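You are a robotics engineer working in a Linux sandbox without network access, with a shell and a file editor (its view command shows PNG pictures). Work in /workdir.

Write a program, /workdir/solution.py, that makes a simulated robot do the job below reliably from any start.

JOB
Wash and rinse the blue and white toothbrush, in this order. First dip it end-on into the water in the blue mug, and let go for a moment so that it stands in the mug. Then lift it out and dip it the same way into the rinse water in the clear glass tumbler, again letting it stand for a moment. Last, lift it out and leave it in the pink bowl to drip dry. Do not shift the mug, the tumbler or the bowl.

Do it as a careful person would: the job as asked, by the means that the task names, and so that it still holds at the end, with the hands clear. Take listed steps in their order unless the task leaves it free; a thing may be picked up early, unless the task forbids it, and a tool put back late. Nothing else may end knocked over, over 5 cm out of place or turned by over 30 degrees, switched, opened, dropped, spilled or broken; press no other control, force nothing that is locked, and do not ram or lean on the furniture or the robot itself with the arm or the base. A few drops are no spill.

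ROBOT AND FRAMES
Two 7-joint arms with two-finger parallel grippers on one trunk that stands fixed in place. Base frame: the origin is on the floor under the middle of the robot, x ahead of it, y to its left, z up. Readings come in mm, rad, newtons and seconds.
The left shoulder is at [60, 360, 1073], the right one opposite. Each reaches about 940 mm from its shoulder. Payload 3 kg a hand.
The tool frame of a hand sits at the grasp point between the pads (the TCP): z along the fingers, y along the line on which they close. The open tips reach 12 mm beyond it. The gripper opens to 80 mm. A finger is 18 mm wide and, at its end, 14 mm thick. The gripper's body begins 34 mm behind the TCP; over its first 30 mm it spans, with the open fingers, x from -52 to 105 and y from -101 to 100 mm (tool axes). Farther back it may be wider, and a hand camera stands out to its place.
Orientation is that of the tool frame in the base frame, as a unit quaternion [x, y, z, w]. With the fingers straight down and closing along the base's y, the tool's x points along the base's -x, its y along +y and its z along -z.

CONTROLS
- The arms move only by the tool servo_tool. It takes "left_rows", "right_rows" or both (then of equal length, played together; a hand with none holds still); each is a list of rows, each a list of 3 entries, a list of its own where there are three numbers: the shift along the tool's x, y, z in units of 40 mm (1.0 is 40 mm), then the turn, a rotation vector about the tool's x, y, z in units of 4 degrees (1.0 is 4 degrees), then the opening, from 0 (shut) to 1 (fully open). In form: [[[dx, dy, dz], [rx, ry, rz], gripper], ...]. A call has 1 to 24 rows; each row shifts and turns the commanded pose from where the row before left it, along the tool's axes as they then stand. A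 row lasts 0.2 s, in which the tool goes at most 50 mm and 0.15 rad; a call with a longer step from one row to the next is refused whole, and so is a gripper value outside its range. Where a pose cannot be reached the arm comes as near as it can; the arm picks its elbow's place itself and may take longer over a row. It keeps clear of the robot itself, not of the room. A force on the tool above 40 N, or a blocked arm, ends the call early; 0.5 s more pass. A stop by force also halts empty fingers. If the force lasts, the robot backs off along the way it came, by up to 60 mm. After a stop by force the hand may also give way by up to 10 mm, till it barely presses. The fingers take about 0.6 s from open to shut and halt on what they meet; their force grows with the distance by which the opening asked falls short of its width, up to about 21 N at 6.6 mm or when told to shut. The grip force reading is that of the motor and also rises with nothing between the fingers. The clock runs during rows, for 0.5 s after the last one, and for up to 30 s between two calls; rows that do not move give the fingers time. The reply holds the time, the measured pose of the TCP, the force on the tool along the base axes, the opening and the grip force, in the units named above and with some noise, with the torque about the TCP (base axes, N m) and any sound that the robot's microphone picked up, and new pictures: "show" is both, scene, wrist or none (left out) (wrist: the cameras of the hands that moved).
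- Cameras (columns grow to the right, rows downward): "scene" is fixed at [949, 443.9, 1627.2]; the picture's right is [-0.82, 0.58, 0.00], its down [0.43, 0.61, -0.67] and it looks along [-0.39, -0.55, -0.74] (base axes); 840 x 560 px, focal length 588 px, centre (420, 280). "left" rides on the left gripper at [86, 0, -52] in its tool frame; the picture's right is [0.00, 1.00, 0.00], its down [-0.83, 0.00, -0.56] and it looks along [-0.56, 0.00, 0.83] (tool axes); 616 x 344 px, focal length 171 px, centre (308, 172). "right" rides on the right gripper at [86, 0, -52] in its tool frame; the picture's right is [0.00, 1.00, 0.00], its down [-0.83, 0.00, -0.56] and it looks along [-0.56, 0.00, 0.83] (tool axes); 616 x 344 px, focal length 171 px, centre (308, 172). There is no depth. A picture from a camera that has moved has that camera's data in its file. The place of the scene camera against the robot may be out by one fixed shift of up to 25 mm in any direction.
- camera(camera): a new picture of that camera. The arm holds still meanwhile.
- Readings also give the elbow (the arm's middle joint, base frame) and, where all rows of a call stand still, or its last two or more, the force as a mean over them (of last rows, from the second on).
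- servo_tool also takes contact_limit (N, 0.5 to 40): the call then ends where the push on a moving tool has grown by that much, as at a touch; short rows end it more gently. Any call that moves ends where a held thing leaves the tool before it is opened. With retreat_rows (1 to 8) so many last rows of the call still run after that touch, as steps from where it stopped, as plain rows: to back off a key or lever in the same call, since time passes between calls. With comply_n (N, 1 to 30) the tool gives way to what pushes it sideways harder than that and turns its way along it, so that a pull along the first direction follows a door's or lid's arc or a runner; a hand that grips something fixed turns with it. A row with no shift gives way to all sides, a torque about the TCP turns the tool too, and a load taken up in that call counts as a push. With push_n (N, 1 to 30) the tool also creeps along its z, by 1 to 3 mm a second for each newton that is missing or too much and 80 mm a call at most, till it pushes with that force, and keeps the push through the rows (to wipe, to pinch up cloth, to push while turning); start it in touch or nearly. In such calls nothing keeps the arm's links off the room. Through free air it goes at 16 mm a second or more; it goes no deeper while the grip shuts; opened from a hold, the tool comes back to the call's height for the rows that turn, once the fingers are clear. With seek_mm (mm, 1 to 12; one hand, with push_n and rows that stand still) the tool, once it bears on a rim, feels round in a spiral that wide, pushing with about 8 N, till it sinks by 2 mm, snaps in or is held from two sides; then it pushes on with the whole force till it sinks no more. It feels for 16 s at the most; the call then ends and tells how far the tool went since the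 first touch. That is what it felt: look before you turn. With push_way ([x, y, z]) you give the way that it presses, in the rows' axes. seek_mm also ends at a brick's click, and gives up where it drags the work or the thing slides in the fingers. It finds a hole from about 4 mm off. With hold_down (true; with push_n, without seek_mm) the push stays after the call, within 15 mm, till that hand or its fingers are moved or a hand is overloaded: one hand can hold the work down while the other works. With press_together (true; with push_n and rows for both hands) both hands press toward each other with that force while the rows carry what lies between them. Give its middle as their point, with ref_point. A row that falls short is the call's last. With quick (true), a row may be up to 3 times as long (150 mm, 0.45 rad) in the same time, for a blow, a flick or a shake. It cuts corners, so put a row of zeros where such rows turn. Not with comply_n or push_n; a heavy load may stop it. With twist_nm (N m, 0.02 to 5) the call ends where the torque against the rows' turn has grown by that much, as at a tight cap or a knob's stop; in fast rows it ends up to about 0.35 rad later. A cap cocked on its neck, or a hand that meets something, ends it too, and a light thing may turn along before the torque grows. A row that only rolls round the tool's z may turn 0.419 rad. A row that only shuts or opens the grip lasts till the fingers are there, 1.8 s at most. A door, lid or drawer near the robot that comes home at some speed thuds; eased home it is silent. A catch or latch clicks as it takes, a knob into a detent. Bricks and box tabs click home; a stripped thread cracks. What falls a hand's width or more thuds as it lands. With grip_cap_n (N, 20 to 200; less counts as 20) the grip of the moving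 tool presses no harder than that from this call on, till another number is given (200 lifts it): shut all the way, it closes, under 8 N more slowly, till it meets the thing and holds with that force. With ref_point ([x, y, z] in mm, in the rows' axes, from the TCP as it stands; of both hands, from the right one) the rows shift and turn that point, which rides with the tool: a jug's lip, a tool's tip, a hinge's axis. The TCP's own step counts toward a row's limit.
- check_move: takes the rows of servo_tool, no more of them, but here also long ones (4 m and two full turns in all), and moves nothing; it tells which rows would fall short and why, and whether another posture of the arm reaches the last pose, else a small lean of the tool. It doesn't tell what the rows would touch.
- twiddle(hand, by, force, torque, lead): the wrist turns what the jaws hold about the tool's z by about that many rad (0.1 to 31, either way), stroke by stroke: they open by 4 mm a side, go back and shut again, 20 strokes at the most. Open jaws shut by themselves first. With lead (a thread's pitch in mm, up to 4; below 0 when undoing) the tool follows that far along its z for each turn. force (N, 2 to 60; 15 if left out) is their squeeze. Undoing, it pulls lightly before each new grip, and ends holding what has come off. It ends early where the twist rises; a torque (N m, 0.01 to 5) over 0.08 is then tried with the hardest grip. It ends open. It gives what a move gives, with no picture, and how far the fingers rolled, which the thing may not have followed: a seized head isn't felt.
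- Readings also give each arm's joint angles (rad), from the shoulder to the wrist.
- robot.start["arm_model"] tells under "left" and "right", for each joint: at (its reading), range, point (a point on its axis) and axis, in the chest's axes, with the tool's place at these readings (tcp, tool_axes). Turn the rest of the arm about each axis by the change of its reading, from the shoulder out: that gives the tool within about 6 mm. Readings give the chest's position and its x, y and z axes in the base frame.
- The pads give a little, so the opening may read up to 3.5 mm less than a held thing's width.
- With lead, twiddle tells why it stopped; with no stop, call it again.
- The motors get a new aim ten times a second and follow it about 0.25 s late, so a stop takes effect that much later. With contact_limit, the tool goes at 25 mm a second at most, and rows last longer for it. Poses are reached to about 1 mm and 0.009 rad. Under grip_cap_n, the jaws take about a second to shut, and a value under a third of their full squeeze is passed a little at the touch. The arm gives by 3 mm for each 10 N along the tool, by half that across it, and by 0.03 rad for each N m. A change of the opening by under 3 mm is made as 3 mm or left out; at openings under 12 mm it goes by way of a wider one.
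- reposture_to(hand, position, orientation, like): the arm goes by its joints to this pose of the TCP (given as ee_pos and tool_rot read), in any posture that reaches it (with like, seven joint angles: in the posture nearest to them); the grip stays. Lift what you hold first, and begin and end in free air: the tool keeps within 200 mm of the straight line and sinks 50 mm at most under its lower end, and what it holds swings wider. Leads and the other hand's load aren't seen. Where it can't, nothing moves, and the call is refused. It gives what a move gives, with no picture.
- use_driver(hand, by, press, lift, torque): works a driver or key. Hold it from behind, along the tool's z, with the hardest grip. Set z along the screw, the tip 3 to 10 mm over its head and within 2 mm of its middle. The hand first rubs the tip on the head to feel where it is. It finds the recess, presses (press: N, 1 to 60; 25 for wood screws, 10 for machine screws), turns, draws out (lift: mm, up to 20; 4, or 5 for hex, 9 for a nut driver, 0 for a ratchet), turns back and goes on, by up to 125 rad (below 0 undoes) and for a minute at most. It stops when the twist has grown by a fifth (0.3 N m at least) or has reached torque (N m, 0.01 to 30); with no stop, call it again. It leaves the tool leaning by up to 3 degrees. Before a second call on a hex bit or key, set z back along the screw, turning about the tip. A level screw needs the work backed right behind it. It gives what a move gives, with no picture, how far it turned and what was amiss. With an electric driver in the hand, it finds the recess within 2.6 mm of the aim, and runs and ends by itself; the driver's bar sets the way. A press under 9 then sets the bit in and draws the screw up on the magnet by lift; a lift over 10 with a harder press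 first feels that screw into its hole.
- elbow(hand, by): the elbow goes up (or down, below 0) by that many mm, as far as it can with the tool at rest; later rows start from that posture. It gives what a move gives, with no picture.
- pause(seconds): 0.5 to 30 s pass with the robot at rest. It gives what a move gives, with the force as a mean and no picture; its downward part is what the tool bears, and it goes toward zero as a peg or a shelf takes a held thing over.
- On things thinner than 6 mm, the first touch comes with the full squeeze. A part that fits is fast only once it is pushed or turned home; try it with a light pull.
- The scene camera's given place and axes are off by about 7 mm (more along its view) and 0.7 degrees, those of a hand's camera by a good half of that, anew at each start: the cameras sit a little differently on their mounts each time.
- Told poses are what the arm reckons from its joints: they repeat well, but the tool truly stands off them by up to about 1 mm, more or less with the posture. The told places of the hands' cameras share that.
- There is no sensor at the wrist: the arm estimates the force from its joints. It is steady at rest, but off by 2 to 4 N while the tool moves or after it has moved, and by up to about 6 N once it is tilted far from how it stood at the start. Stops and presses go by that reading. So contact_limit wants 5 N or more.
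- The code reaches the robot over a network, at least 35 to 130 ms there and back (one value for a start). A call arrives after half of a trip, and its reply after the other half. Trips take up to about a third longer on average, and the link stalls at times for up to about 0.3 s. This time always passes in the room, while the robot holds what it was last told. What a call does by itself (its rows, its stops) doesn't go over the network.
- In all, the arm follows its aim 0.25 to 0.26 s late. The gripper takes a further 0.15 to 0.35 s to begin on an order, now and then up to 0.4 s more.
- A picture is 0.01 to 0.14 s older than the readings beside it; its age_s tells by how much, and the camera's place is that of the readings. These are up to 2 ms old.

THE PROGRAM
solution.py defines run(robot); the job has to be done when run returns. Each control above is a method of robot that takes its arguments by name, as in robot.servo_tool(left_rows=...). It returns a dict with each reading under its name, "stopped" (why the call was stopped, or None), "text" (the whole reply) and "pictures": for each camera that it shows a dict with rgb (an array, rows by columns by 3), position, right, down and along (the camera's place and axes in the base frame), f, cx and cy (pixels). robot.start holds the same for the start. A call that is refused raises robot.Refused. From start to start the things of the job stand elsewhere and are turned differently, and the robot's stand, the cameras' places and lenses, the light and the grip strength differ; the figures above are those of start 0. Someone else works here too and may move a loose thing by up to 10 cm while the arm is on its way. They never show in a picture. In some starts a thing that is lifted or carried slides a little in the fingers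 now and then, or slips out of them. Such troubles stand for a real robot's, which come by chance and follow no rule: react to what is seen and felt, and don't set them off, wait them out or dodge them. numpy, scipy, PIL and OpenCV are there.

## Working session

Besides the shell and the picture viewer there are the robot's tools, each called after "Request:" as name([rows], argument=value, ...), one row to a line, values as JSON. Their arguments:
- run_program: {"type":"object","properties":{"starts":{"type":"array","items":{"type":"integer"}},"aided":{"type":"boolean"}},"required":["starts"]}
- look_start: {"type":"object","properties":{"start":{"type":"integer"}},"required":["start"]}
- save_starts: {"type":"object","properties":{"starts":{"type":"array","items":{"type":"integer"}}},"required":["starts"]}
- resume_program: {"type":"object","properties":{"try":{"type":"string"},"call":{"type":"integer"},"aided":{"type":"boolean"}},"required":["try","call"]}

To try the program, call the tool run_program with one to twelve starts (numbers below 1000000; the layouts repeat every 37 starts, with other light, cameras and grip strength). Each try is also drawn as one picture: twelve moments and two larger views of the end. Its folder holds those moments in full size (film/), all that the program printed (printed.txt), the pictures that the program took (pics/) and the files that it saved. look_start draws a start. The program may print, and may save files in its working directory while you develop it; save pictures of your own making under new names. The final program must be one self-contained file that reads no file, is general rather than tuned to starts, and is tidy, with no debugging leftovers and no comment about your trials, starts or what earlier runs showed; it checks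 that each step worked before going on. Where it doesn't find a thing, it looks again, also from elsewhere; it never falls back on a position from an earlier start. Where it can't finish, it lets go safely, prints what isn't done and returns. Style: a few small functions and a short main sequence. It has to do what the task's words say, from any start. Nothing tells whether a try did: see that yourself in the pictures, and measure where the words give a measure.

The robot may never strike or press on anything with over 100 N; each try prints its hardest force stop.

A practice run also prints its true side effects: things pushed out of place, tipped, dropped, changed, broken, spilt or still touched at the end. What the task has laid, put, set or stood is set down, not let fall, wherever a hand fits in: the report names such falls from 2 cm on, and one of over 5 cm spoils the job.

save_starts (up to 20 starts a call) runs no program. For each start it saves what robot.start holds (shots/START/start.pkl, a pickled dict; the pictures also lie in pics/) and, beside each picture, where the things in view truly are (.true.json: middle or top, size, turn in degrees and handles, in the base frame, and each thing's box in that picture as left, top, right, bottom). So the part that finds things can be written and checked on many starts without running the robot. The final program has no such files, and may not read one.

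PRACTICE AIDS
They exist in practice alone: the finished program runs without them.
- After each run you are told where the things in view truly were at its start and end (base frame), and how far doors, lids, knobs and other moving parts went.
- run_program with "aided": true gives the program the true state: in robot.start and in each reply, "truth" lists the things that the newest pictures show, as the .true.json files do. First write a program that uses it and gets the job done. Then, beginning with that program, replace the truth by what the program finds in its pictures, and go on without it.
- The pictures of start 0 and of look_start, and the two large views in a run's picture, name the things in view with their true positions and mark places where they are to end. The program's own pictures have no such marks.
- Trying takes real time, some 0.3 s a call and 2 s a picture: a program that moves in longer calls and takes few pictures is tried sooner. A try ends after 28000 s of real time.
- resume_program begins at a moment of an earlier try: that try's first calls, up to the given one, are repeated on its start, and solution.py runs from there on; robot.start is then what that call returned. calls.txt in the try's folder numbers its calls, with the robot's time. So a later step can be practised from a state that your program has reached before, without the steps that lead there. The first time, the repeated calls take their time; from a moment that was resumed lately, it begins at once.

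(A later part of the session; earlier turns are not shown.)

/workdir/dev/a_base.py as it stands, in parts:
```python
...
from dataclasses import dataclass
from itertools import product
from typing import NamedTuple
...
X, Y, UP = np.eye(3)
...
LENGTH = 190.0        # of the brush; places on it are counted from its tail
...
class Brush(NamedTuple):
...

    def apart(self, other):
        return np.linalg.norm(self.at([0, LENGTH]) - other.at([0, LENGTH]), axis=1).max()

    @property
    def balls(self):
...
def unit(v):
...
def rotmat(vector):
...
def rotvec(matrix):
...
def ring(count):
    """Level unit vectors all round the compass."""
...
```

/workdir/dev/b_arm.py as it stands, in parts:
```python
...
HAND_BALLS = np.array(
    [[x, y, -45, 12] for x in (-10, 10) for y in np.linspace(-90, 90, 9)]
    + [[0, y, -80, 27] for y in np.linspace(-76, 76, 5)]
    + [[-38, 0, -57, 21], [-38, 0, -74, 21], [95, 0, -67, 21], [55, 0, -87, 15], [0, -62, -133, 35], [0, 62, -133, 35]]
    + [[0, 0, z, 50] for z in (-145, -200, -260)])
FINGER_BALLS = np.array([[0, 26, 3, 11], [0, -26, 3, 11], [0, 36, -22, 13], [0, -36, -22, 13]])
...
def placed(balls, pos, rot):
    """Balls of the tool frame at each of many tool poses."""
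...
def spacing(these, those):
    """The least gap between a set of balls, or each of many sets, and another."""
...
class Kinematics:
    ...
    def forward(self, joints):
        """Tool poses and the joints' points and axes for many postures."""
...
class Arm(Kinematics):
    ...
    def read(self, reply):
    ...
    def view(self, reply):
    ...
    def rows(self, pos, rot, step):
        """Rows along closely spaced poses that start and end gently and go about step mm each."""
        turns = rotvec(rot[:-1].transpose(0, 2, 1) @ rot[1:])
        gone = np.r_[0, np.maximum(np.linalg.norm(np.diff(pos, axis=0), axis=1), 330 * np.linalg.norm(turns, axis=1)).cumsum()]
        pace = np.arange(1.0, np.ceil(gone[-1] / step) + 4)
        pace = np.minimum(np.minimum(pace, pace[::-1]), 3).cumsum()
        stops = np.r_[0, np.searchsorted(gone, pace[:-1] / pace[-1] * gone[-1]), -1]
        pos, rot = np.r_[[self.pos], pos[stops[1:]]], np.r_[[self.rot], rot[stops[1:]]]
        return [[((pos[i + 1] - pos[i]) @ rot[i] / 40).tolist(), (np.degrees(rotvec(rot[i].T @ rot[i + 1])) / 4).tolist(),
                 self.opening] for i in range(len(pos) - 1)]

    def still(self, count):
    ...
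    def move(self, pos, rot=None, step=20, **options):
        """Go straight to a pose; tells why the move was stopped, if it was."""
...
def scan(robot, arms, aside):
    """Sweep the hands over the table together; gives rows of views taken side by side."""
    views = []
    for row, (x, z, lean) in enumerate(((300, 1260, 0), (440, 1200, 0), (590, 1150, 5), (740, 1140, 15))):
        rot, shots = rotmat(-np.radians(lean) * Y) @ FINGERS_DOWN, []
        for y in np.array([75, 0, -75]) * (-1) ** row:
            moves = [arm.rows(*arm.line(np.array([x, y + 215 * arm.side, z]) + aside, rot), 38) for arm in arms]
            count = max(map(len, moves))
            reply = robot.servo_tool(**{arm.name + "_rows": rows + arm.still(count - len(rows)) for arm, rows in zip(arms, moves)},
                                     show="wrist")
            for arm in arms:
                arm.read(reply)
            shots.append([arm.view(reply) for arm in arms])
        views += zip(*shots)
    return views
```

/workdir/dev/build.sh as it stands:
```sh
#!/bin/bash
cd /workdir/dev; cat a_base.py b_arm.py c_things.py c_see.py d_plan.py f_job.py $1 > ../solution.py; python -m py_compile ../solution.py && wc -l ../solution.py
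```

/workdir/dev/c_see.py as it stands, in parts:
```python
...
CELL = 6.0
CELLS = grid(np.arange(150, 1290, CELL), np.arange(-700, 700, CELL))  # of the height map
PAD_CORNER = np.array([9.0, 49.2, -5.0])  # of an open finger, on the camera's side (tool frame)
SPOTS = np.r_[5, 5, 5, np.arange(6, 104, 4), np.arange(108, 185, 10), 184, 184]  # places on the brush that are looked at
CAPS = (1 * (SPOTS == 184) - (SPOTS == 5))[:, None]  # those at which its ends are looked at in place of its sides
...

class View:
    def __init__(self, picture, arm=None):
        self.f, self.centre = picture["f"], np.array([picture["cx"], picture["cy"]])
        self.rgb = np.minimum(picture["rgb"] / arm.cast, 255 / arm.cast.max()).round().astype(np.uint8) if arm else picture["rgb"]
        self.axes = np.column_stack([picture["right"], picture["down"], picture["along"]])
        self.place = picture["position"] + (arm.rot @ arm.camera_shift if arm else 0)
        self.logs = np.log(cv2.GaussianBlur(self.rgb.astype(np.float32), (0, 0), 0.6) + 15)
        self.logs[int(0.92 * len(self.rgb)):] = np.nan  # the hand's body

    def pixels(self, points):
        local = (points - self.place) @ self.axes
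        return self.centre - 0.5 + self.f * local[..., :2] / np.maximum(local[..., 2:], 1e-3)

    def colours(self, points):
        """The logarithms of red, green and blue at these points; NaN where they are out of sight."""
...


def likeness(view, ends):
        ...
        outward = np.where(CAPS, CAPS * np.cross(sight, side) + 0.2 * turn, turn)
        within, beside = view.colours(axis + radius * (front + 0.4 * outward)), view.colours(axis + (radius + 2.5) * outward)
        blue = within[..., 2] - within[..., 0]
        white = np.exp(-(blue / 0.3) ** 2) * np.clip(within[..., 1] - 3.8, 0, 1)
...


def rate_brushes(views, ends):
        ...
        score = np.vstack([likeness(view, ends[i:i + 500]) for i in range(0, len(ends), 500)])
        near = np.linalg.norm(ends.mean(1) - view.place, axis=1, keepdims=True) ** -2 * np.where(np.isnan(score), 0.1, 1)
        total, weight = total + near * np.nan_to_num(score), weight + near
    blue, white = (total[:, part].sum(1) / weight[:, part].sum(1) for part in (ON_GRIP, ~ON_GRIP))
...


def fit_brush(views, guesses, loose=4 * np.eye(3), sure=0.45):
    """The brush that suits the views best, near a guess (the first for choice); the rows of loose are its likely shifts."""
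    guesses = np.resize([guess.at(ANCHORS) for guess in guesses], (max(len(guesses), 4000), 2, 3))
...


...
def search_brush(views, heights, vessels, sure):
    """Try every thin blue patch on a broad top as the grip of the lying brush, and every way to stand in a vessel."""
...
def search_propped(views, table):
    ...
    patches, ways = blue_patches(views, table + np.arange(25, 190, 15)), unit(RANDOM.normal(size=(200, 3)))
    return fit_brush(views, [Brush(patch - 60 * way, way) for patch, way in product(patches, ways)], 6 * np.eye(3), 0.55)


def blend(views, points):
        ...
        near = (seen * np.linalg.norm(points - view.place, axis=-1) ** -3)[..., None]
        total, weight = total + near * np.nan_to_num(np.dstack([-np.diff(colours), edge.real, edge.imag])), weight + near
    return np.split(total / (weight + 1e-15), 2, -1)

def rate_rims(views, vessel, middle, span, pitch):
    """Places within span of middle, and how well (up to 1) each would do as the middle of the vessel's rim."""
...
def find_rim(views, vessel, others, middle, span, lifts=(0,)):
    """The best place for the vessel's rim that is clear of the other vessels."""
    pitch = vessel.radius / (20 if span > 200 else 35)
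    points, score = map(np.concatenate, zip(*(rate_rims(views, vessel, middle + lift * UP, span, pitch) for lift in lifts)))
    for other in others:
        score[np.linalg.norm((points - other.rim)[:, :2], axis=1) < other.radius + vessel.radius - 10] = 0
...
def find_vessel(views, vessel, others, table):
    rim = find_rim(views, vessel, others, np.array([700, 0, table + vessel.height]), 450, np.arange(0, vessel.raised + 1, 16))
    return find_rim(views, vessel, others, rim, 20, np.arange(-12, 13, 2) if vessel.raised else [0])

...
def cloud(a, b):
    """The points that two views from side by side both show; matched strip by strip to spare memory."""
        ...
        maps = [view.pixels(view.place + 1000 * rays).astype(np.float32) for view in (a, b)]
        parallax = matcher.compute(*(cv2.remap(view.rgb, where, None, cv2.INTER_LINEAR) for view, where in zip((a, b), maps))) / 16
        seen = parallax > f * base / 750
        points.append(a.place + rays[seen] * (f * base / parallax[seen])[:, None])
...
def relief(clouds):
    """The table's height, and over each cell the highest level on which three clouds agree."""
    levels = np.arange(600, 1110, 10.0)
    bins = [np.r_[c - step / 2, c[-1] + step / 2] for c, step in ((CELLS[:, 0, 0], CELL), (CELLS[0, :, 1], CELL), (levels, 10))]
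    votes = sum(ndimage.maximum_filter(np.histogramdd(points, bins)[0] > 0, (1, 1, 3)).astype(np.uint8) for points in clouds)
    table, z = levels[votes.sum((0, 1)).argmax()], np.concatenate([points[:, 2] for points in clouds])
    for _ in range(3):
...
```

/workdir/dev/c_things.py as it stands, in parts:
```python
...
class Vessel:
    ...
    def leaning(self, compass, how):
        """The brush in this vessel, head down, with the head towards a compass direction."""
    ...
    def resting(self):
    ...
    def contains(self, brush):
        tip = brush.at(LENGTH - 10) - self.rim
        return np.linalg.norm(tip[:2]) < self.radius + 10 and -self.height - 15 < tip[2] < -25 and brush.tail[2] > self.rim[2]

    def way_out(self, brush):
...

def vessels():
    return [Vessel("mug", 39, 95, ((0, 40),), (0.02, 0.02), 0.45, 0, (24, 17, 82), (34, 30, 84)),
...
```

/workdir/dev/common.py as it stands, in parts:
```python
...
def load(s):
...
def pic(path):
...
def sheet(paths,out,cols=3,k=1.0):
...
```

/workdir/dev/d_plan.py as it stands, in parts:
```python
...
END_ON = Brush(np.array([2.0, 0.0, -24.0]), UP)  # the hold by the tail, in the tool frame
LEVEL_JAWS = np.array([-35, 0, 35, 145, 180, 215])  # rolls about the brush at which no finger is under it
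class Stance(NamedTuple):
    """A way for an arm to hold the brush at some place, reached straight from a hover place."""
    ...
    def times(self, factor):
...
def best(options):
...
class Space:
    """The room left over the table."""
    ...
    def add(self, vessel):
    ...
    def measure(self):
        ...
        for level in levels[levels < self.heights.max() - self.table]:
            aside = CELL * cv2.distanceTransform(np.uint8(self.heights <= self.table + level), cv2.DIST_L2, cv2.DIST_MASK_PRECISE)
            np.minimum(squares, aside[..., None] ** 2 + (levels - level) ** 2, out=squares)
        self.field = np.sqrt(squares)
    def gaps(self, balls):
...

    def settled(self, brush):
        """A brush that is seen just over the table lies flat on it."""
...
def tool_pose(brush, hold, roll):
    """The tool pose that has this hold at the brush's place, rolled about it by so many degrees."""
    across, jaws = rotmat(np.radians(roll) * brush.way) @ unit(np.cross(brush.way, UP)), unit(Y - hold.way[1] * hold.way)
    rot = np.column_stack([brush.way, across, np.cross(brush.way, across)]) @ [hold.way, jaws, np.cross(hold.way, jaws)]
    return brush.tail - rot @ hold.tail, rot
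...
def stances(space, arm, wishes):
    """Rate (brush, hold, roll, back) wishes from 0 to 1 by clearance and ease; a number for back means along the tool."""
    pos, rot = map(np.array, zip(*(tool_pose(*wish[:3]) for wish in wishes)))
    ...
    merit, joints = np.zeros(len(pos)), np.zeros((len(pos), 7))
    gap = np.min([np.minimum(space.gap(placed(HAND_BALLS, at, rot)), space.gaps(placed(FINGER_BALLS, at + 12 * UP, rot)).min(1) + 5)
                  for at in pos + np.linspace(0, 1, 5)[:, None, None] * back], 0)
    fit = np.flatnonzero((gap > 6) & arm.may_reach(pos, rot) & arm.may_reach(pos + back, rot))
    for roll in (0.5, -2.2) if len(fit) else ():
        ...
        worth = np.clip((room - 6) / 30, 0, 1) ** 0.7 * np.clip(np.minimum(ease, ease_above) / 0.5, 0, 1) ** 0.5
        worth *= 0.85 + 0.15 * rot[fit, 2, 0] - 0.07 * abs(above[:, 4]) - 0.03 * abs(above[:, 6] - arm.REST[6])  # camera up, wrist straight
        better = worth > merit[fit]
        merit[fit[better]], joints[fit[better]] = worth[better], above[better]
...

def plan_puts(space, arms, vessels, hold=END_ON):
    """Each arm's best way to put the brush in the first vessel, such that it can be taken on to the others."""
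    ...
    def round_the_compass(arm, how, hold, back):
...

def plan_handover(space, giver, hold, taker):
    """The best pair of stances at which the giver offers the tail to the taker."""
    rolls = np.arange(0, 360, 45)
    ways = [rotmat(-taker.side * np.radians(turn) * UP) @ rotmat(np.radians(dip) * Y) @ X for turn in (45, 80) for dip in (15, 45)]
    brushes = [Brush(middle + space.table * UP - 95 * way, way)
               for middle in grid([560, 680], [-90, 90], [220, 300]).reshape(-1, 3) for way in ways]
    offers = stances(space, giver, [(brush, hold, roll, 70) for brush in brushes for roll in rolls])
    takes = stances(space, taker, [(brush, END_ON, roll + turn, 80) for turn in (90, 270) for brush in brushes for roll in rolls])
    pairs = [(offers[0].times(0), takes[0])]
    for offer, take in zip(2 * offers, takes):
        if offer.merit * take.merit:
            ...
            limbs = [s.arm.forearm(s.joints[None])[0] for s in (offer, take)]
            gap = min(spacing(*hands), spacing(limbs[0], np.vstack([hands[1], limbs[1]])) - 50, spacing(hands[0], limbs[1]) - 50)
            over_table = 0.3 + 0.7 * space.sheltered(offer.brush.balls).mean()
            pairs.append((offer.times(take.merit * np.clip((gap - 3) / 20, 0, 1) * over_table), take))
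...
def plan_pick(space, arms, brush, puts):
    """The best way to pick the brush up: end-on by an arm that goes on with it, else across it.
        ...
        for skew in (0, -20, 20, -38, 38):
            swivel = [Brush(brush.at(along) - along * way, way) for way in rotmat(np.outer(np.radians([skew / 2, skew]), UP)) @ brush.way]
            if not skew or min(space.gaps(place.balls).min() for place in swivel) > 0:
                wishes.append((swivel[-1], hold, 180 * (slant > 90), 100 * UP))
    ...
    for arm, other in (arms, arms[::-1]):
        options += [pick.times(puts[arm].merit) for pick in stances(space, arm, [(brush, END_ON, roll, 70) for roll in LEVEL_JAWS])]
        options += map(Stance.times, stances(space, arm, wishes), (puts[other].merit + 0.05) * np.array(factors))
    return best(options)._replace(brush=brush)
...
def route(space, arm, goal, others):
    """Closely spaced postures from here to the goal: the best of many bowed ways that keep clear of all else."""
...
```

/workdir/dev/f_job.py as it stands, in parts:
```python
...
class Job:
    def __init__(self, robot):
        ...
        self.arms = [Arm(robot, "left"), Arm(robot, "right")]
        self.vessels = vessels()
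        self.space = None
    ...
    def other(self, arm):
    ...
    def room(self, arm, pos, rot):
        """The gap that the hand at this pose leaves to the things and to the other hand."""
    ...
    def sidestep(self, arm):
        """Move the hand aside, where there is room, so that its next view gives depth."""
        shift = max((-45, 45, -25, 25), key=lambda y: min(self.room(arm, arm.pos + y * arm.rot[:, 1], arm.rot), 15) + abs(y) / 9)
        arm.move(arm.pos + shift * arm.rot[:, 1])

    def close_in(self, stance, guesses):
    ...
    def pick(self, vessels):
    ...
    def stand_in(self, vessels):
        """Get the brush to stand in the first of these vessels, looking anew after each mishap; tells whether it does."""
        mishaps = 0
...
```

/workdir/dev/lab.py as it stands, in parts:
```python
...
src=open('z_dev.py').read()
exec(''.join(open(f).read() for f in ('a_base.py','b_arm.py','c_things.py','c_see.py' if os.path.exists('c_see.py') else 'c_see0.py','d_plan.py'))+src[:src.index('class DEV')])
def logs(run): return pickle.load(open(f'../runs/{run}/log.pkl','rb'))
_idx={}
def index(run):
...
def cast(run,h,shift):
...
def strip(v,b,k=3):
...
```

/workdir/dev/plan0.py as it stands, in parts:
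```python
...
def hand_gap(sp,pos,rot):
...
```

```bash
cd /workdir/dev; cp ../solution.py /tmp/before.py; python - <<'E'
def sub(f,a,b):
    s=open(f).read(); assert s.count(a)==1,(f,a); open(f,'w').write(s.replace(a,b))
sub('a_base.py','''    def apart(self, other):
        return np.linalg.norm(self.at([0, LENGTH]) - other.at([0, LENGTH]), axis=1).max()

''','')
sub('lab.py','def logs(run)','Brush.apart=lambda s,o: np.linalg.norm(s.at([0,LENGTH])-o.at([0,LENGTH]),axis=1).max()\ndef logs(run)')
sub('b_arm.py','''        gone = np.r_[0, np.maximum(np.linalg.norm(np.diff(pos, axis=0), axis=1), 330 * np.linalg.norm(turns, axis=1)).cumsum()]
''','''        strides = np.maximum(np.linalg.norm(np.diff(pos, axis=0), axis=1), 330 * np.linalg.norm(turns, axis=1))
        gone = np.r_[0, strides.cumsum()]
''')
sub('b_arm.py','''        return [[((pos[i + 1] - pos[i]) @ rot[i] / 40).tolist(), (np.degrees(rotvec(rot[i].T @ rot[i + 1])) / 4).tolist(),
                 self.opening] for i in range(len(pos) - 1)]
''','''        shifts = [(pos[i + 1] - pos[i]) @ rot[i] / 40 for i in range(len(pos) - 1)]
        turns = [np.degrees(rotvec(rot[i].T @ rot[i + 1])) / 4 for i in range(len(pos) - 1)]
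        return [[shift.tolist(), turn.tolist(), self.opening] for shift, turn in zip(shifts, turns)]
''')
sub('b_arm.py','''            reply = robot.servo_tool(**{arm.name + "_rows": rows + arm.still(count - len(rows)) for arm, rows in zip(arms, moves)},
                                     show="wrist")
''','''            orders = {arm.name + "_rows": rows + arm.still(count - len(rows)) for arm, rows in zip(arms, moves)}
            reply = robot.servo_tool(**orders, show="wrist")
''')
sub('c_things.py','''        tip = brush.at(LENGTH - 10) - self.rim
        return np.linalg.norm(tip[:2]) < self.radius + 10 and -self.height - 15 < tip[2] < -25 and brush.tail[2] > self.rim[2]
''','''        head = brush.at(LENGTH - 10) - self.rim
        inside = np.linalg.norm(head[:2]) < self.radius + 10 and -self.height - 15 < head[2] < -25
        return inside and brush.tail[2] > self.rim[2]
''')
s=open('c_things.py').read(); i=s.index('def vessels():')
open('c_things.py','w').write(s[:i]+'''def vessels_in_order():
    return [Vessel("mug", radius=39, height=95, circles=((0, 40),),
                   tint=(0.02, 0.02), sure=0.45, raised=0, put=(24, 17, 82), rest=(34, 30, 84)),
            Vessel("tumbler", radius=39, height=92, circles=((47, 34.5), (0, 38), (80, 37)),
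                   tint=(0.04, 0.04), sure=0.21, raised=0, put=(24, 15, 75), rest=(37, 29, 77)),
            Vessel("pink bowl", radius=84, height=76, circles=((0, 83.5),),
                   tint=(0.3, 0.1), sure=0.3, raised=200, put=(55, 28, 60), rest=(59, 41, 66))]
''')
sub('f_job.py','self.vessels = vessels()','self.vessels = vessels_in_order()')
sub('lab.py','def logs(run)','vessels=vessels_in_order\ndef logs(run)')
sub('c_see.py','184, 184]  # places on the brush that are looked at','184, 184]  # places looked at on the brush')
sub('c_see.py','''        self.rgb = np.minimum(picture["rgb"] / arm.cast, 255 / arm.cast.max()).round().astype(np.uint8) if arm else picture["rgb"]
''','''        cast = arm.cast if arm else np.ones(3)
        self.rgb = np.minimum(picture["rgb"] / cast, 255 / cast.max()).round().astype(np.uint8)
''')
sub('c_see.py','''class View:
''','''class View:
    """A picture with its camera's place; given the arm, put right by what is known of that hand's camera."""

''')
sub('c_see.py','''        within, beside = view.colours(axis + radius * (front + 0.4 * outward)), view.colours(axis + (radius + 2.5) * outward)
''','''        within = view.colours(axis + radius * (front + 0.4 * outward))
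        beside = view.colours(axis + (radius + 2.5) * outward)
''')
sub('c_see.py','''        near = np.linalg.norm(ends.mean(1) - view.place, axis=1, keepdims=True) ** -2 * np.where(np.isnan(score), 0.1, 1)
''','''        near = np.linalg.norm(ends.mean(1) - view.place, axis=1)[:, None] ** -2 * np.where(np.isnan(score), 0.1, 1)
''')
sub('c_see.py','''"""The brush that suits the views best, near a guess (the first for choice); the rows of loose are its likely shifts."""''','''"""The brush that suits the views best near a guess (the first for choice); loose has its likely shifts as rows."""''')
sub('c_see.py','''    return fit_brush(views, [Brush(patch - 60 * way, way) for patch, way in product(patches, ways)], 6 * np.eye(3), 0.55)
''','''    propped = [Brush(patch - 60 * way, way) for patch, way in product(patches, ways)]
    return fit_brush(views, propped, 6 * np.eye(3), sure=0.55)
''')
sub('c_see.py','''        total, weight = total + near * np.nan_to_num(np.dstack([-np.diff(colours), edge.real, edge.imag])), weight + near
''','''        looks = np.nan_to_num(np.dstack([-np.diff(colours), edge.real, edge.imag]))
        total, weight = total + near * looks, weight + near
''')
sub('c_see.py','''    points, score = map(np.concatenate, zip(*(rate_rims(views, vessel, middle + lift * UP, span, pitch) for lift in lifts)))
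''','''    rated = [rate_rims(views, vessel, middle + lift * UP, span, pitch) for lift in lifts]
    points, score = map(np.concatenate, zip(*rated))
''')
sub('c_see.py','''    rim = find_rim(views, vessel, others, np.array([700, 0, table + vessel.height]), 450, np.arange(0, vessel.raised + 1, 16))
''','''    """Search all that lies within the arms' reach, then closely round the best place."""
    ahead = np.array([700, 0, table + vessel.height])
    rim = find_rim(views, vessel, others, ahead, 450, np.arange(0, vessel.raised + 1, 16))
''')
sub('c_see.py','''        parallax = matcher.compute(*(cv2.remap(view.rgb, where, None, cv2.INTER_LINEAR) for view, where in zip((a, b), maps))) / 16
''','''        strips = [cv2.remap(view.rgb, where, None, cv2.INTER_LINEAR) for view, where in zip((a, b), maps)]
        parallax = matcher.compute(*strips) / 16
''')
sub('c_see.py','''    bins = [np.r_[c - step / 2, c[-1] + step / 2] for c, step in ((CELLS[:, 0, 0], CELL), (CELLS[0, :, 1], CELL), (levels, 10))]
    votes = sum(ndimage.maximum_filter(np.histogramdd(points, bins)[0] > 0, (1, 1, 3)).astype(np.uint8) for points in clouds)
''','''    bins = [np.r_[middles - step / 2, middles[-1] + step / 2]
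            for middles, step in ((CELLS[:, 0, 0], CELL), (CELLS[0, :, 1], CELL), (levels, 10))]
    votes = sum(ndimage.maximum_filter(np.uint8(np.histogramdd(points, bins)[0] > 0), (1, 1, 3)) for points in clouds)
''')
sub('d_plan.py','''            aside = CELL * cv2.distanceTransform(np.uint8(self.heights <= self.table + level), cv2.DIST_L2, cv2.DIST_MASK_PRECISE)
''','''            free = np.uint8(self.heights <= self.table + level)
            aside = CELL * cv2.distanceTransform(free, cv2.DIST_L2, cv2.DIST_MASK_PRECISE)
''')
sub('d_plan.py','''    across, jaws = rotmat(np.radians(roll) * brush.way) @ unit(np.cross(brush.way, UP)), unit(Y - hold.way[1] * hold.way)
''','''    across = rotmat(np.radians(roll) * brush.way) @ unit(np.cross(brush.way, UP))
    jaws = unit(Y - hold.way[1] * hold.way)
''')
sub('d_plan.py','''"""Rate (brush, hold, roll, back) wishes from 0 to 1 by clearance and ease; a number for back means along the tool."""''','''"""Rate (brush, hold, roll, back) wishes from 0 to 1 by room and ease; a number for back means along the tool."""''')
sub('d_plan.py','''    gap = np.min([np.minimum(space.gap(placed(HAND_BALLS, at, rot)), space.gaps(placed(FINGER_BALLS, at + 12 * UP, rot)).min(1) + 5)
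                  for at in pos + np.linspace(0, 1, 5)[:, None, None] * back], 0)
''','''    gap = np.min([space.hand_gap(pos + part * back, rot) for part in np.linspace(0, 1, 5)], 0)
''')
sub('d_plan.py','''    def settled(self, brush):''','''    def hand_gap(self, pos, rot):
        """The same for a hand at many poses; its fingers may come closer."""
        fingers = self.gaps(placed(FINGER_BALLS, pos + 12 * UP, rot)).min(1)
        return np.minimum(self.gap(placed(HAND_BALLS, pos, rot)), fingers + 5)

    def settled(self, brush):''')
sub('d_plan.py','''        worth *= 0.85 + 0.15 * rot[fit, 2, 0] - 0.07 * abs(above[:, 4]) - 0.03 * abs(above[:, 6] - arm.REST[6])  # camera up, wrist straight
''','''        camera_up, twist = rot[fit, 2, 0], 0.07 * abs(above[:, 4]) + 0.03 * abs(above[:, 6] - arm.REST[6])
        worth *= 0.85 + 0.15 * camera_up - twist
''')
s=open('d_plan.py').read(); i=s.index('def plan_puts('); j=s.index('def plan_handover(')
open('d_plan.py','w').write(s[:i]+'''def round_the_compass(space, arm, vessel, how, hold, back):
    """The arm's best stance for each direction in which the brush may lean in the vessel."""
    brushes = [vessel.leaning(compass, how) for compass in ring(18)]
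    options = stances(space, arm, [(brush, hold, roll, back(brush)) for brush in brushes for roll in LEVEL_JAWS])
    return [best(options[i:i + len(LEVEL_JAWS)]) for i in range(0, len(options), len(LEVEL_JAWS))]


def plan_puts(space, arms, vessels, hold=END_ON):
    """Each arm's best way to put the brush in the first vessel, such that it can be taken on to the others."""
    vessel, onward = vessels[0], repeat(1)
    if vessels[1:]:
        then = plan_puts(space, arms, vessels[1:])
        picks = {arm: round_the_compass(space, arm, vessel, vessel.rest, END_ON, lambda _: 70) for arm in arms}
        onward = np.max([[pick.merit * then[arm].merit for pick in picks[arm]] for arm in arms], 0)
        onward = (onward + ndimage.minimum_filter(onward, 3, mode="wrap") + 0.01) / 2
    puts = {arm: round_the_compass(space, arm, vessel, vessel.put, hold, vessel.way_out) for arm in arms}
    return {arm: best(map(Stance.times, puts[arm], onward)) for arm in arms}


'''+s[j:])
sub('a_base.py','from itertools import product','from itertools import product, repeat')
sub('d_plan.py','''    ways = [rotmat(-taker.side * np.radians(turn) * UP) @ rotmat(np.radians(dip) * Y) @ X for turn in (45, 80) for dip in (15, 45)]
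''','''    ways = [rotmat(-taker.side * np.radians(turn) * UP) @ rotmat(np.radians(dip) * Y) @ X
            for turn, dip in product((45, 80), (15, 45))]
''')
sub('d_plan.py','''    takes = stances(space, taker, [(brush, END_ON, roll + turn, 80) for turn in (90, 270) for brush in brushes for roll in rolls])
''','''    takes = stances(space, taker, [(brush, END_ON, roll + turn, 80)
                                   for turn, brush, roll in product((90, 270), brushes, rolls)])
''')
sub('d_plan.py','''            gap = min(spacing(*hands), spacing(limbs[0], np.vstack([hands[1], limbs[1]])) - 50, spacing(hands[0], limbs[1]) - 50)
''','''            limb_gap = min(spacing(limbs[0], hands[1]), spacing(hands[0], limbs[1]), spacing(*limbs))
            gap = min(spacing(*hands), limb_gap - 50)
''')
sub('d_plan.py','''            swivel = [Brush(brush.at(along) - along * way, way) for way in rotmat(np.outer(np.radians([skew / 2, skew]), UP)) @ brush.way]
''','''            ways = rotmat(np.outer(np.radians([skew / 2, skew]), UP)) @ brush.way
            swivel = [Brush(brush.at(along) - along * way, way) for way in ways]
''')
sub('d_plan.py','''        options += [pick.times(puts[arm].merit) for pick in stances(space, arm, [(brush, END_ON, roll, 70) for roll in LEVEL_JAWS])]
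''','''        end_on = stances(space, arm, [(brush, END_ON, roll, 70) for roll in LEVEL_JAWS])
        options += [pick.times(puts[arm].merit) for pick in end_on]
''')
sub('f_job.py','''        shift = max((-45, 45, -25, 25), key=lambda y: min(self.room(arm, arm.pos + y * arm.rot[:, 1], arm.rot), 15) + abs(y) / 9)
        arm.move(arm.pos + shift * arm.rot[:, 1])
''','''        rooms = {y: self.room(arm, arm.pos + y * arm.rot[:, 1], arm.rot) for y in (-45, 45, -25, 25)}
        shift = max(rooms, key=lambda y: min(rooms[y], 15) + abs(y) / 9)
        arm.move(arm.pos + shift * arm.rot[:, 1])
''')
sub('f_job.py','''"""Get the brush to stand in the first of these vessels, looking anew after each mishap; tells whether it does."""''','''"""Get the brush to stand in the first of these vessels, looking anew after a mishap; tells whether it does."""''')
E
./build.sh; awk 'length>120{print FNR": "$0}' ../solution.py
cat > t_same.py <<'E'
import sys,pickle,glob,common,numpy as np,hashlib,warnings; warnings.simplefilter('ignore')
G={'__name__':'__main__'}; exec(open(sys.argv[1]).read(),G); globals().update({k:v for k,v in G.items() if not k.startswith('__')})
def h(n,*x): print(n,[np.round(np.asarray(a,float),3).ravel()[:3].tolist() for a in x], round(float(sum(np.asarray(a,float).sum() for a in x)),2))
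class R: start=common.load(311)
arms=[Arm(R,'left'),Arm(R,'right')]; P=sorted(glob.glob('../runs/017_start311/pics/*.png'))
V={a:[View(common.pic(p),a) for p in P if a.name in p][1:13] for a in arms}
rows=[V[a][i:i+3] for i in range(0,12,3) for a in arms]; views=sum(rows,[])
sp=Space(*relief([cloud(*p) for r in rows for p in zip(r,r[1:])])); h('space',sp.table,sp.heights)
vs=G.get('vessels_in_order',G.get('vessels'))()
for i,v in enumerate(vs): v.rim=find_vessel(views,v,vs[:i],sp.table); sp.add(v); h(v.name,v.rim)
b=sp.settled(search_brush(views,sp.heights,vs,.42)); h('brush',*b)
puts=plan_puts(sp,arms,vs); [h('put',p.merit,p.pos,p.joints) for p in puts.values()]
p=plan_pick(sp,arms,b,puts); h('pick',p.merit,p.pos,p.joints); o=arms[p.arm is arms[0]]
[h('ho',s.merit,s.pos,s.joints) for s in plan_handover(sp,p.arm,p.hold,o)]
r=route(sp,p.arm,p.joints,o.balls(o.joints[None])[0]); rows=p.arm.rows(*p.arm.forward(r)[:2],36); h('rows',[x[0]+x[1] for x in rows])
print([v.contains(v.resting()[3]) for v in vs],vs[0].contains(b))
E
OMP_NUM_THREADS=1 python t_same.py /tmp/before.py > /tmp/a.txt 2>&1 & OMP_NUM_THREADS=1 python t_same.py ../solution.py > /tmp/b.txt 2>&1; wait; diff /tmp/a.txt /tmp/b.txt && echo same; cat /tmp/b.txt
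```

```text
971 ../solution.py
same
space [[749.602], [749.602, 749.602, 749.602]] 33884011.77
mug [[673.536, 204.75, 844.602]] 1722.89
tumbler [[773.264, 56.55, 841.602]] 1671.42
pink bowl [[830.2, -231.0, 937.602]] 1536.8
brush [[598.005, 117.677, 753.602], [-0.121, -0.993, 0.0]] 1468.17
put [[0.495], [664.446, 153.2, 913.438], [0.427, 0.394, 0.045]] 1733.81
put [[0.467], [621.521, 205.897, 913.585], [0.859, 0.663, 0.002]] 1743.36
pick [[0.205], [585.282, 13.451, 762.402], [0.541, 0.558, 0.083]] 1364.25
ho [[0.567], [682.073, -101.756, 1055.514], [0.192, 0.336, 0.126]] 1638.56
ho [[0.733], [670.061, -22.114, 1067.979], [0.097, 0.249, 0.186]] 1721.18
rows [[-0.16, 0.116, 0.15]] -13.26
[np.True_, np.True_, np.True_] False
```

Request:
run_program(starts=[1000,1001,1002,1003,1004,1005,1006,1007,1008,1009])

```text
start 1000: the program ran to its end; ended at 253 s after 112 calls; force stops 0; side effects: none; picture: runs/018_start1000/film.png
truly, at the start (base frame, mm): toothbrush middle [744.0, -128.0, 758.0], turned 119.0 degrees; mug middle [578.0, -43.0, 797.0], turned -161.0 degrees; tumbler middle [399.0, 55.0, 796.0], turned 82.0 degrees; pink bowl middle [930.0, 135.0, 899.0], turned 180.0 degrees; lid middle [385.0, 315.0, 891.0], turned -160.0 degrees; dial scale pan middle [464.0, 445.0, 888.0], slid to -0.0 (shut -2.0, open 20.0); spray bottle middle [385.0, 170.0, 885.0], turned 20.0 degrees
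truly, at the end (base frame, mm): toothbrush middle [893.0, 123.0, 921.0], turned 19.0 degrees; mug middle [578.0, -43.0, 797.0], turned -161.0 degrees; tumbler middle [399.0, 55.0, 796.0], turned 82.0 degrees; pink bowl middle [930.0, 135.0, 899.0], turned 180.0 degrees; lid middle [385.0, 315.0, 891.0], turned -160.0 degrees; spray bottle trigger middle [351.0, 157.0, 975.0], turned to -0.0 degrees (shut 0.0, open 20.0); dial scale pan middle [464.0, 445.0, 888.0], slid to -0.0 (shut -2.0, open 20.0)
truly, parts that move: dial scale pan slides from -2 (shut) to 20 (open) mm: -0 at the start, -0 to -0 on the way, -0 at the end; spray bottle trigger turns from 0 (shut) to 20 (open) degrees: -0 at the start, -0 to -0 on the way, -0 at the end
On the way to the mug: the fingers have missed the brush.
The brush stands in the mug.
The brush stands in the tumbler.
The brush stands in the pink bowl.

start 1001: the program ran to its end; ended at 231 s after 98 calls; force stops 0; side effects: none; picture: runs/018_start1001/film.png
truly, at the start (base frame, mm): toothbrush middle [647.0, 21.0, 758.0], turned 15.0 degrees; mug middle [834.0, 80.0, 797.0], turned -120.0 degrees; tumbler middle [728.0, 222.0, 796.0], turned 64.0 degrees; pink bowl middle [835.0, -180.0, 899.0], turned 90.0 degrees; spray bottle trigger middle [857.0, 400.0, 975.0], turned to -0.0 degrees (shut 0.0, open 20.0)
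truly, at the end (base frame, mm): toothbrush middle [797.0, -188.0, 922.0], turned 1.0 degrees; mug middle [835.0, 78.0, 797.0], turned -124.0 degrees; tumbler middle [728.0, 222.0, 796.0], turned 64.0 degrees; pink bowl middle [835.0, -180.0, 899.0], turned 90.0 degrees
truly, parts that move: spray bottle trigger turns from 0 (shut) to 20 (open) degrees: -0 at the start, -0 to -0 on the way, -0 at the end; dial scale pan slides from -2 (shut) to 20 (open) mm: -0 at the start, -0 to -0 on the way, -0 at the end
The brush stands in the mug.
The brush stands in the tumbler.
The brush stands in the pink bowl.

start 1002: the program ran to its end; ended at 219 s after 95 calls; force stops 0; side effects: none; picture: runs/018_start1002/film.png
truly, at the start (base frame, mm): toothbrush middle [628.0, 7.0, 758.0], turned -61.0 degrees; mug middle [860.0, 5.0, 797.0], turned 86.0 degrees; tumbler middle [717.0, 209.0, 796.0], turned 149.0 degrees; pink bowl middle [835.0, -280.0, 899.0], turned 90.0 degrees; spray bottle trigger middle [857.0, 300.0, 975.0], turned to -0.0 degrees (shut 0.0, open 20.0); spray bottle middle [870.0, 265.0, 885.0], turned -70.0 degrees
truly, at the end (base frame, mm): toothbrush middle [802.0, -256.0, 923.0], turned -40.0 degrees; mug middle [861.0, 4.0, 797.0], turned 84.0 degrees; tumbler middle [717.0, 209.0, 796.0], turned 149.0 degrees; pink bowl middle [835.0, -280.0, 899.0], turned 90.0 degrees
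truly, parts that move: spray bottle trigger turns from 0 (shut) to 20 (open) degrees: -0 at the start, -0 to -0 on the way, -0 at the end; dial scale pan slides from -2 (shut) to 20 (open) mm: -0 at the start, -0 to -0 on the way, -0 at the end
The brush stands in the mug.
The brush stands in the tumbler.
The brush stands in the pink bowl.

start 1003: the program ran to its end; ended at 219 s after 94 calls; force stops 0; side effects: none; picture: runs/018_start1003/film.png
truly, at the start (base frame, mm): toothbrush middle [798.0, 4.0, 758.0], turned 71.0 degrees; mug middle [578.0, -42.0, 797.0], turned -84.0 degrees; tumbler middle [605.0, 137.0, 796.0], turned 20.0 degrees; pink bowl middle [835.0, -230.0, 899.0], turned 90.0 degrees; spray bottle trigger middle [857.0, 349.0, 975.0], turned to -0.0 degrees (shut 0.0, open 20.0); book middle [850.0, -262.0, 842.0], turned 114.0 degrees
truly, at the end (base frame, mm): toothbrush middle [810.0, -197.0, 921.0], turned -62.0 degrees; mug middle [578.0, -42.0, 797.0], turned -84.0 degrees; tumbler middle [605.0, 137.0, 796.0], turned 20.0 degrees; pink bowl middle [835.0, -230.0, 899.0], turned 90.0 degrees
truly, parts that move: spray bottle trigger turns from 0 (shut) to 20 (open) degrees: -0 at the start, -0 to -0 on the way, -0 at the end; dial scale pan slides from -2 (shut) to 20 (open) mm: -0 at the start, -0 to -0 on the way, -0 at the end
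The brush stands in the mug.
The brush stands in the tumbler.
The brush stands in the pink bowl.

start 1004: the program ran to its end; ended at 221 s after 95 calls; force stops 0; side effects: none; picture: runs/018_start1004/film.png
truly, at the start (base frame, mm): toothbrush middle [649.0, 80.0, 758.0], turned -125.0 degrees; mug middle [826.0, 58.0, 797.0], turned -54.0 degrees; tumbler middle [864.0, 194.0, 796.0], turned -9.0 degrees; pink bowl middle [835.0, -230.0, 899.0], turned 90.0 degrees; spray bottle trigger middle [857.0, 349.0, 975.0], turned to -0.0 degrees (shut 0.0, open 20.0)
truly, at the end (base frame, mm): toothbrush middle [798.0, -213.0, 922.0], turned -18.0 degrees; mug middle [827.0, 57.0, 797.0], turned -57.0 degrees; tumbler middle [867.0, 193.0, 796.0], turned -12.0 degrees; pink bowl middle [835.0, -230.0, 899.0], turned 90.0 degrees
truly, parts that move: spray bottle trigger turns from 0 (shut) to 20 (open) degrees: -0 at the start, -0 to -0 on the way, -0 at the end; dial scale pan slides from -2 (shut) to 20 (open) mm: -0 at the start, -0 to -0 on the way, -0 at the end
The brush stands in the mug.
The brush stands in the tumbler.
The brush stands in the pink bowl.

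start 1005: the program ran to its end; ended at 219 s after 95 calls; force stops 0; side effects: none; picture: runs/018_start1005/film.png
truly, at the start (base frame, mm): toothbrush middle [744.0, -122.0, 758.0], turned -106.0 degrees; mug middle [709.0, 152.0, 797.0], turned 71.0 degrees; tumbler middle [442.0, 49.0, 796.0], turned 108.0 degrees; pink bowl middle [930.0, 135.0, 899.0], turned 180.0 degrees; spray bottle trigger middle [351.0, 157.0, 975.0], turned to -0.0 degrees (shut 0.0, open 20.0); lid middle [385.0, 315.0, 891.0], turned -160.0 degrees; dial scale pan middle [464.0, 445.0, 888.0], slid to -0.0 (shut -2.0, open 20.0); spray bottle middle [385.0, 170.0, 885.0], turned 20.0 degrees; black tea tin middle [625.0, 295.0, 807.0], turned -165.0 degrees; wipes canister middle [385.0, 315.0, 821.0], turned -160.0 degrees; dial postal scale middle [465.0, 443.0, 806.0], turned -158.0 degrees; blue cracker bag middle [745.0, 350.0, 822.0], turned -158.0 degrees; light meter middle [555.0, 450.0, 787.0], turned -160.0 degrees
truly, at the end (base frame, mm): toothbrush middle [894.0, 121.0, 920.0], turned 20.0 degrees; mug middle [709.0, 152.0, 797.0], turned 71.0 degrees; tumbler middle [442.0, 49.0, 796.0], turned 108.0 degrees; pink bowl middle [930.0, 135.0, 899.0], turned 180.0 degrees; spray bottle trigger middle [351.0, 157.0, 975.0], turned to -0.0 degrees (shut 0.0, open 20.0); lid middle [385.0, 315.0, 891.0], turned -160.0 degrees; dial scale pan middle [464.0, 445.0, 888.0], slid to -0.0 (shut -2.0, open 20.0)
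truly, parts that move: spray bottle trigger turns from 0 (shut) to 20 (open) degrees: -0 at the start, -0 to -0 on the way, -0 at the end; dial scale pan slides from -2 (shut) to 20 (open) mm: -0 at the start, -0 to -0 on the way, -0 at the end
The brush stands in the mug.
The brush stands in the tumbler.
The brush stands in the pink bowl.

start 1006: the program ran to its end; ended at 225 s after 96 calls; force stops 0; side effects: none; picture: runs/018_start1006/film.png
truly, at the start (base frame, mm): toothbrush middle [783.0, -114.0, 758.0], turned 71.0 degrees; mug middle [582.0, 33.0, 797.0], turned -91.0 degrees; tumbler middle [447.0, 61.0, 796.0], turned -2.0 degrees; pink bowl middle [930.0, 135.0, 899.0], turned 180.0 degrees; lid middle [385.0, 315.0, 891.0], turned -160.0 degrees; dial scale pan middle [464.0, 445.0, 888.0], slid to -0.0 (shut -2.0, open 20.0); black tea tin middle [625.0, 295.0, 807.0], turned -165.0 degrees; spray bottle middle [385.0, 170.0, 885.0], turned 20.0 degrees; wipes canister middle [385.0, 315.0, 821.0], turned -160.0 degrees; blue cracker bag middle [745.0, 350.0, 822.0], turned -158.0 degrees; dial postal scale middle [465.0, 443.0, 806.0], turned -158.0 degrees; light meter middle [555.0, 450.0, 787.0], turned -160.0 degrees
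truly, at the end (base frame, mm): toothbrush middle [894.0, 120.0, 921.0], turned 18.0 degrees; mug middle [582.0, 33.0, 797.0], turned -91.0 degrees; tumbler middle [447.0, 61.0, 796.0], turned -2.0 degrees; pink bowl middle [930.0, 135.0, 899.0], turned 180.0 degrees; lid middle [385.0, 315.0, 891.0], turned -160.0 degrees; dial scale pan middle [464.0, 445.0, 888.0], slid to -0.0 (shut -2.0, open 20.0)
truly, parts that move: dial scale pan slides from -2 (shut) to 20 (open) mm: -0 at the start, -0 to -0 on the way, -0 at the end; spray bottle trigger turns from 0 (shut) to 20 (open) degrees: -0 at the start, -0 to -0 on the way, -0 at the end
The brush stands in the mug.
The brush stands in the tumbler.
The brush stands in the pink bowl.

start 1007: the program ran to its end; ended at 250 s after 107 calls; force stops 0; side effects: none; picture: runs/018_start1007/film.png
truly, at the start (base frame, mm): toothbrush middle [582.0, -1.0, 758.0], turned -84.0 degrees; mug middle [833.0, -8.0, 797.0], turned -117.0 degrees; tumbler middle [755.0, 126.0, 796.0], turned 161.0 degrees; pink bowl middle [835.0, -230.0, 899.0], turned 90.0 degrees; spray bottle trigger middle [857.0, 350.0, 975.0], turned to -0.0 degrees (shut 0.0, open 20.0); book middle [850.0, -262.0, 842.0], turned 114.0 degrees; spray bottle middle [870.0, 315.0, 885.0], turned -70.0 degrees
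truly, at the end (base frame, mm): toothbrush middle [801.0, -213.0, 922.0], turned -21.0 degrees; mug middle [833.0, -8.0, 797.0], turned -117.0 degrees; tumbler middle [755.0, 127.0, 796.0], turned 162.0 degrees; pink bowl middle [835.0, -230.0, 899.0], turned 90.0 degrees
truly, parts that move: spray bottle trigger turns from 0 (shut) to 20 (open) degrees: -0 at the start, -0 to -0 on the way, -0 at the end; dial scale pan slides from -2 (shut) to 20 (open) mm: -0 at the start, -0 to -0 on the way, -0 at the end
On the way to the mug: the brush has moved.
The brush stands in the mug.
The brush stands in the tumbler.
The brush stands in the pink bowl.

start 1008: the program ran to its end; ended at 397 s after 168 calls; force stops 0; side effects: none; picture: runs/018_start1008/film.png
truly, at the start (base frame, mm): toothbrush middle [656.0, 234.0, 758.0], turned -88.0 degrees; mug middle [660.0, 5.0, 797.0], turned 76.0 degrees; tumbler middle [754.0, 283.0, 796.0], turned -67.0 degrees; pink bowl middle [835.0, -230.0, 899.0], turned 90.0 degrees; spray bottle trigger middle [857.0, 350.0, 975.0], turned to -0.0 degrees (shut 0.0, open 20.0); book middle [850.0, -262.0, 842.0], turned 114.0 degrees
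truly, at the end (base frame, mm): toothbrush middle [817.0, -194.0, 919.0], turned -60.0 degrees; mug middle [660.0, 5.0, 797.0], turned 76.0 degrees; tumbler middle [754.0, 283.0, 796.0], turned -67.0 degrees; pink bowl middle [835.0, -230.0, 899.0], turned 90.0 degrees
truly, parts that move: spray bottle trigger turns from 0 (shut) to 20 (open) degrees: -0 at the start, -0 to -0 on the way, -0 at the end; dial scale pan slides from -2 (shut) to 20 (open) mm: -0 at the start, -0 to -0 on the way, -0 at the end
On the way to the mug: the brush has moved.
On the way to the mug: the brush has slipped out of the fingers.
On the way to the mug: the brush has slipped out of the fingers.
The brush stands in the mug.
The brush stands in the tumbler.
On the way to the pink bowl: the brush has slipped out of the fingers.
The brush stands in the pink bowl.

start 1009: the program ran to its end; ended at 246 s after 107 calls; force stops 0; side effects: none; picture: runs/018_start1009/film.png
truly, at the start (base frame, mm): toothbrush middle [617.0, -28.0, 758.0], turned 23.0 degrees; mug middle [864.0, 147.0, 797.0], turned -74.0 degrees; tumbler middle [690.0, 126.0, 796.0], turned -121.0 degrees; pink bowl middle [835.0, -230.0, 899.0], turned 90.0 degrees; spray bottle trigger middle [857.0, 350.0, 975.0], turned to -0.0 degrees (shut 0.0, open 20.0); book middle [850.0, -262.0, 842.0], turned 114.0 degrees
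truly, at the end (base frame, mm): toothbrush middle [795.0, -228.0, 923.0], turned -17.0 degrees; mug middle [864.0, 146.0, 797.0], turned -77.0 degrees; tumbler middle [690.0, 126.0, 796.0], turned -121.0 degrees; pink bowl middle [835.0, -230.0, 899.0], turned 90.0 degrees
truly, parts that move: spray bottle trigger turns from 0 (shut) to 20 (open) degrees: -0 at the start, -0 to -0 on the way, -0 at the end; dial scale pan slides from -2 (shut) to 20 (open) mm: -0 at the start, -0 to -0 on the way, -0 at the end
On the way to the mug: the brush has moved.
The brush stands in the mug.
The brush stands in the tumbler.
The brush stands in the pink bowl.
```

```bash
cd /workdir/dev; cat > t_ver.py <<'E'
import sys,glob,json,cv2,numpy as np,common
ims=[]
for run in sorted(glob.glob(f'../runs/{sys.argv[1]}_start*')):
    calls=[l.split()[-1] for l in open(run+'/calls.txt') if l.strip()]
    P=sorted(p for p in glob.glob(run+'/pics/*.png') if '/000_' not in p)
    idx=[p.split('/')[-1][:3] for p in P]
    P=[p for p,i in zip(P,idx) if idx.count(i)==1]
    cams=[i for i,c in enumerate(calls) if c=='camera']
    assert len(cams)==len(P),(run,len(cams),len(P))
    got=[P[cams.index(i+4)] for i in range(len(calls)-4) if calls[i:i+5]==['pause','servo_tool','camera','servo_tool','camera']]
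    print(run[8:],len(got),end='; ')
    for k,p in enumerate((got+[None]*3)[:3]):
        im=cv2.imread(p)[40:300,150:466,::-1].copy() if p else np.zeros((260,316,3),'u1')
        cv2.putText(im,run.split('start')[1]+' #%d'%(k+1),(3,16),0,.55,(0,255,0),2); ims.append(im)
common.sheet(ims,'z.jpg',6,0.95)
E
python t_ver.py 018
```

```text
018_start1000 3; 018_start1001 3; 018_start1002 3; 018_start1003 3; 018_start1004 3; 018_start1005 3; 018_start1006 3; 018_start1007 3; 018_start1008 3; 018_start1009 3; 
```

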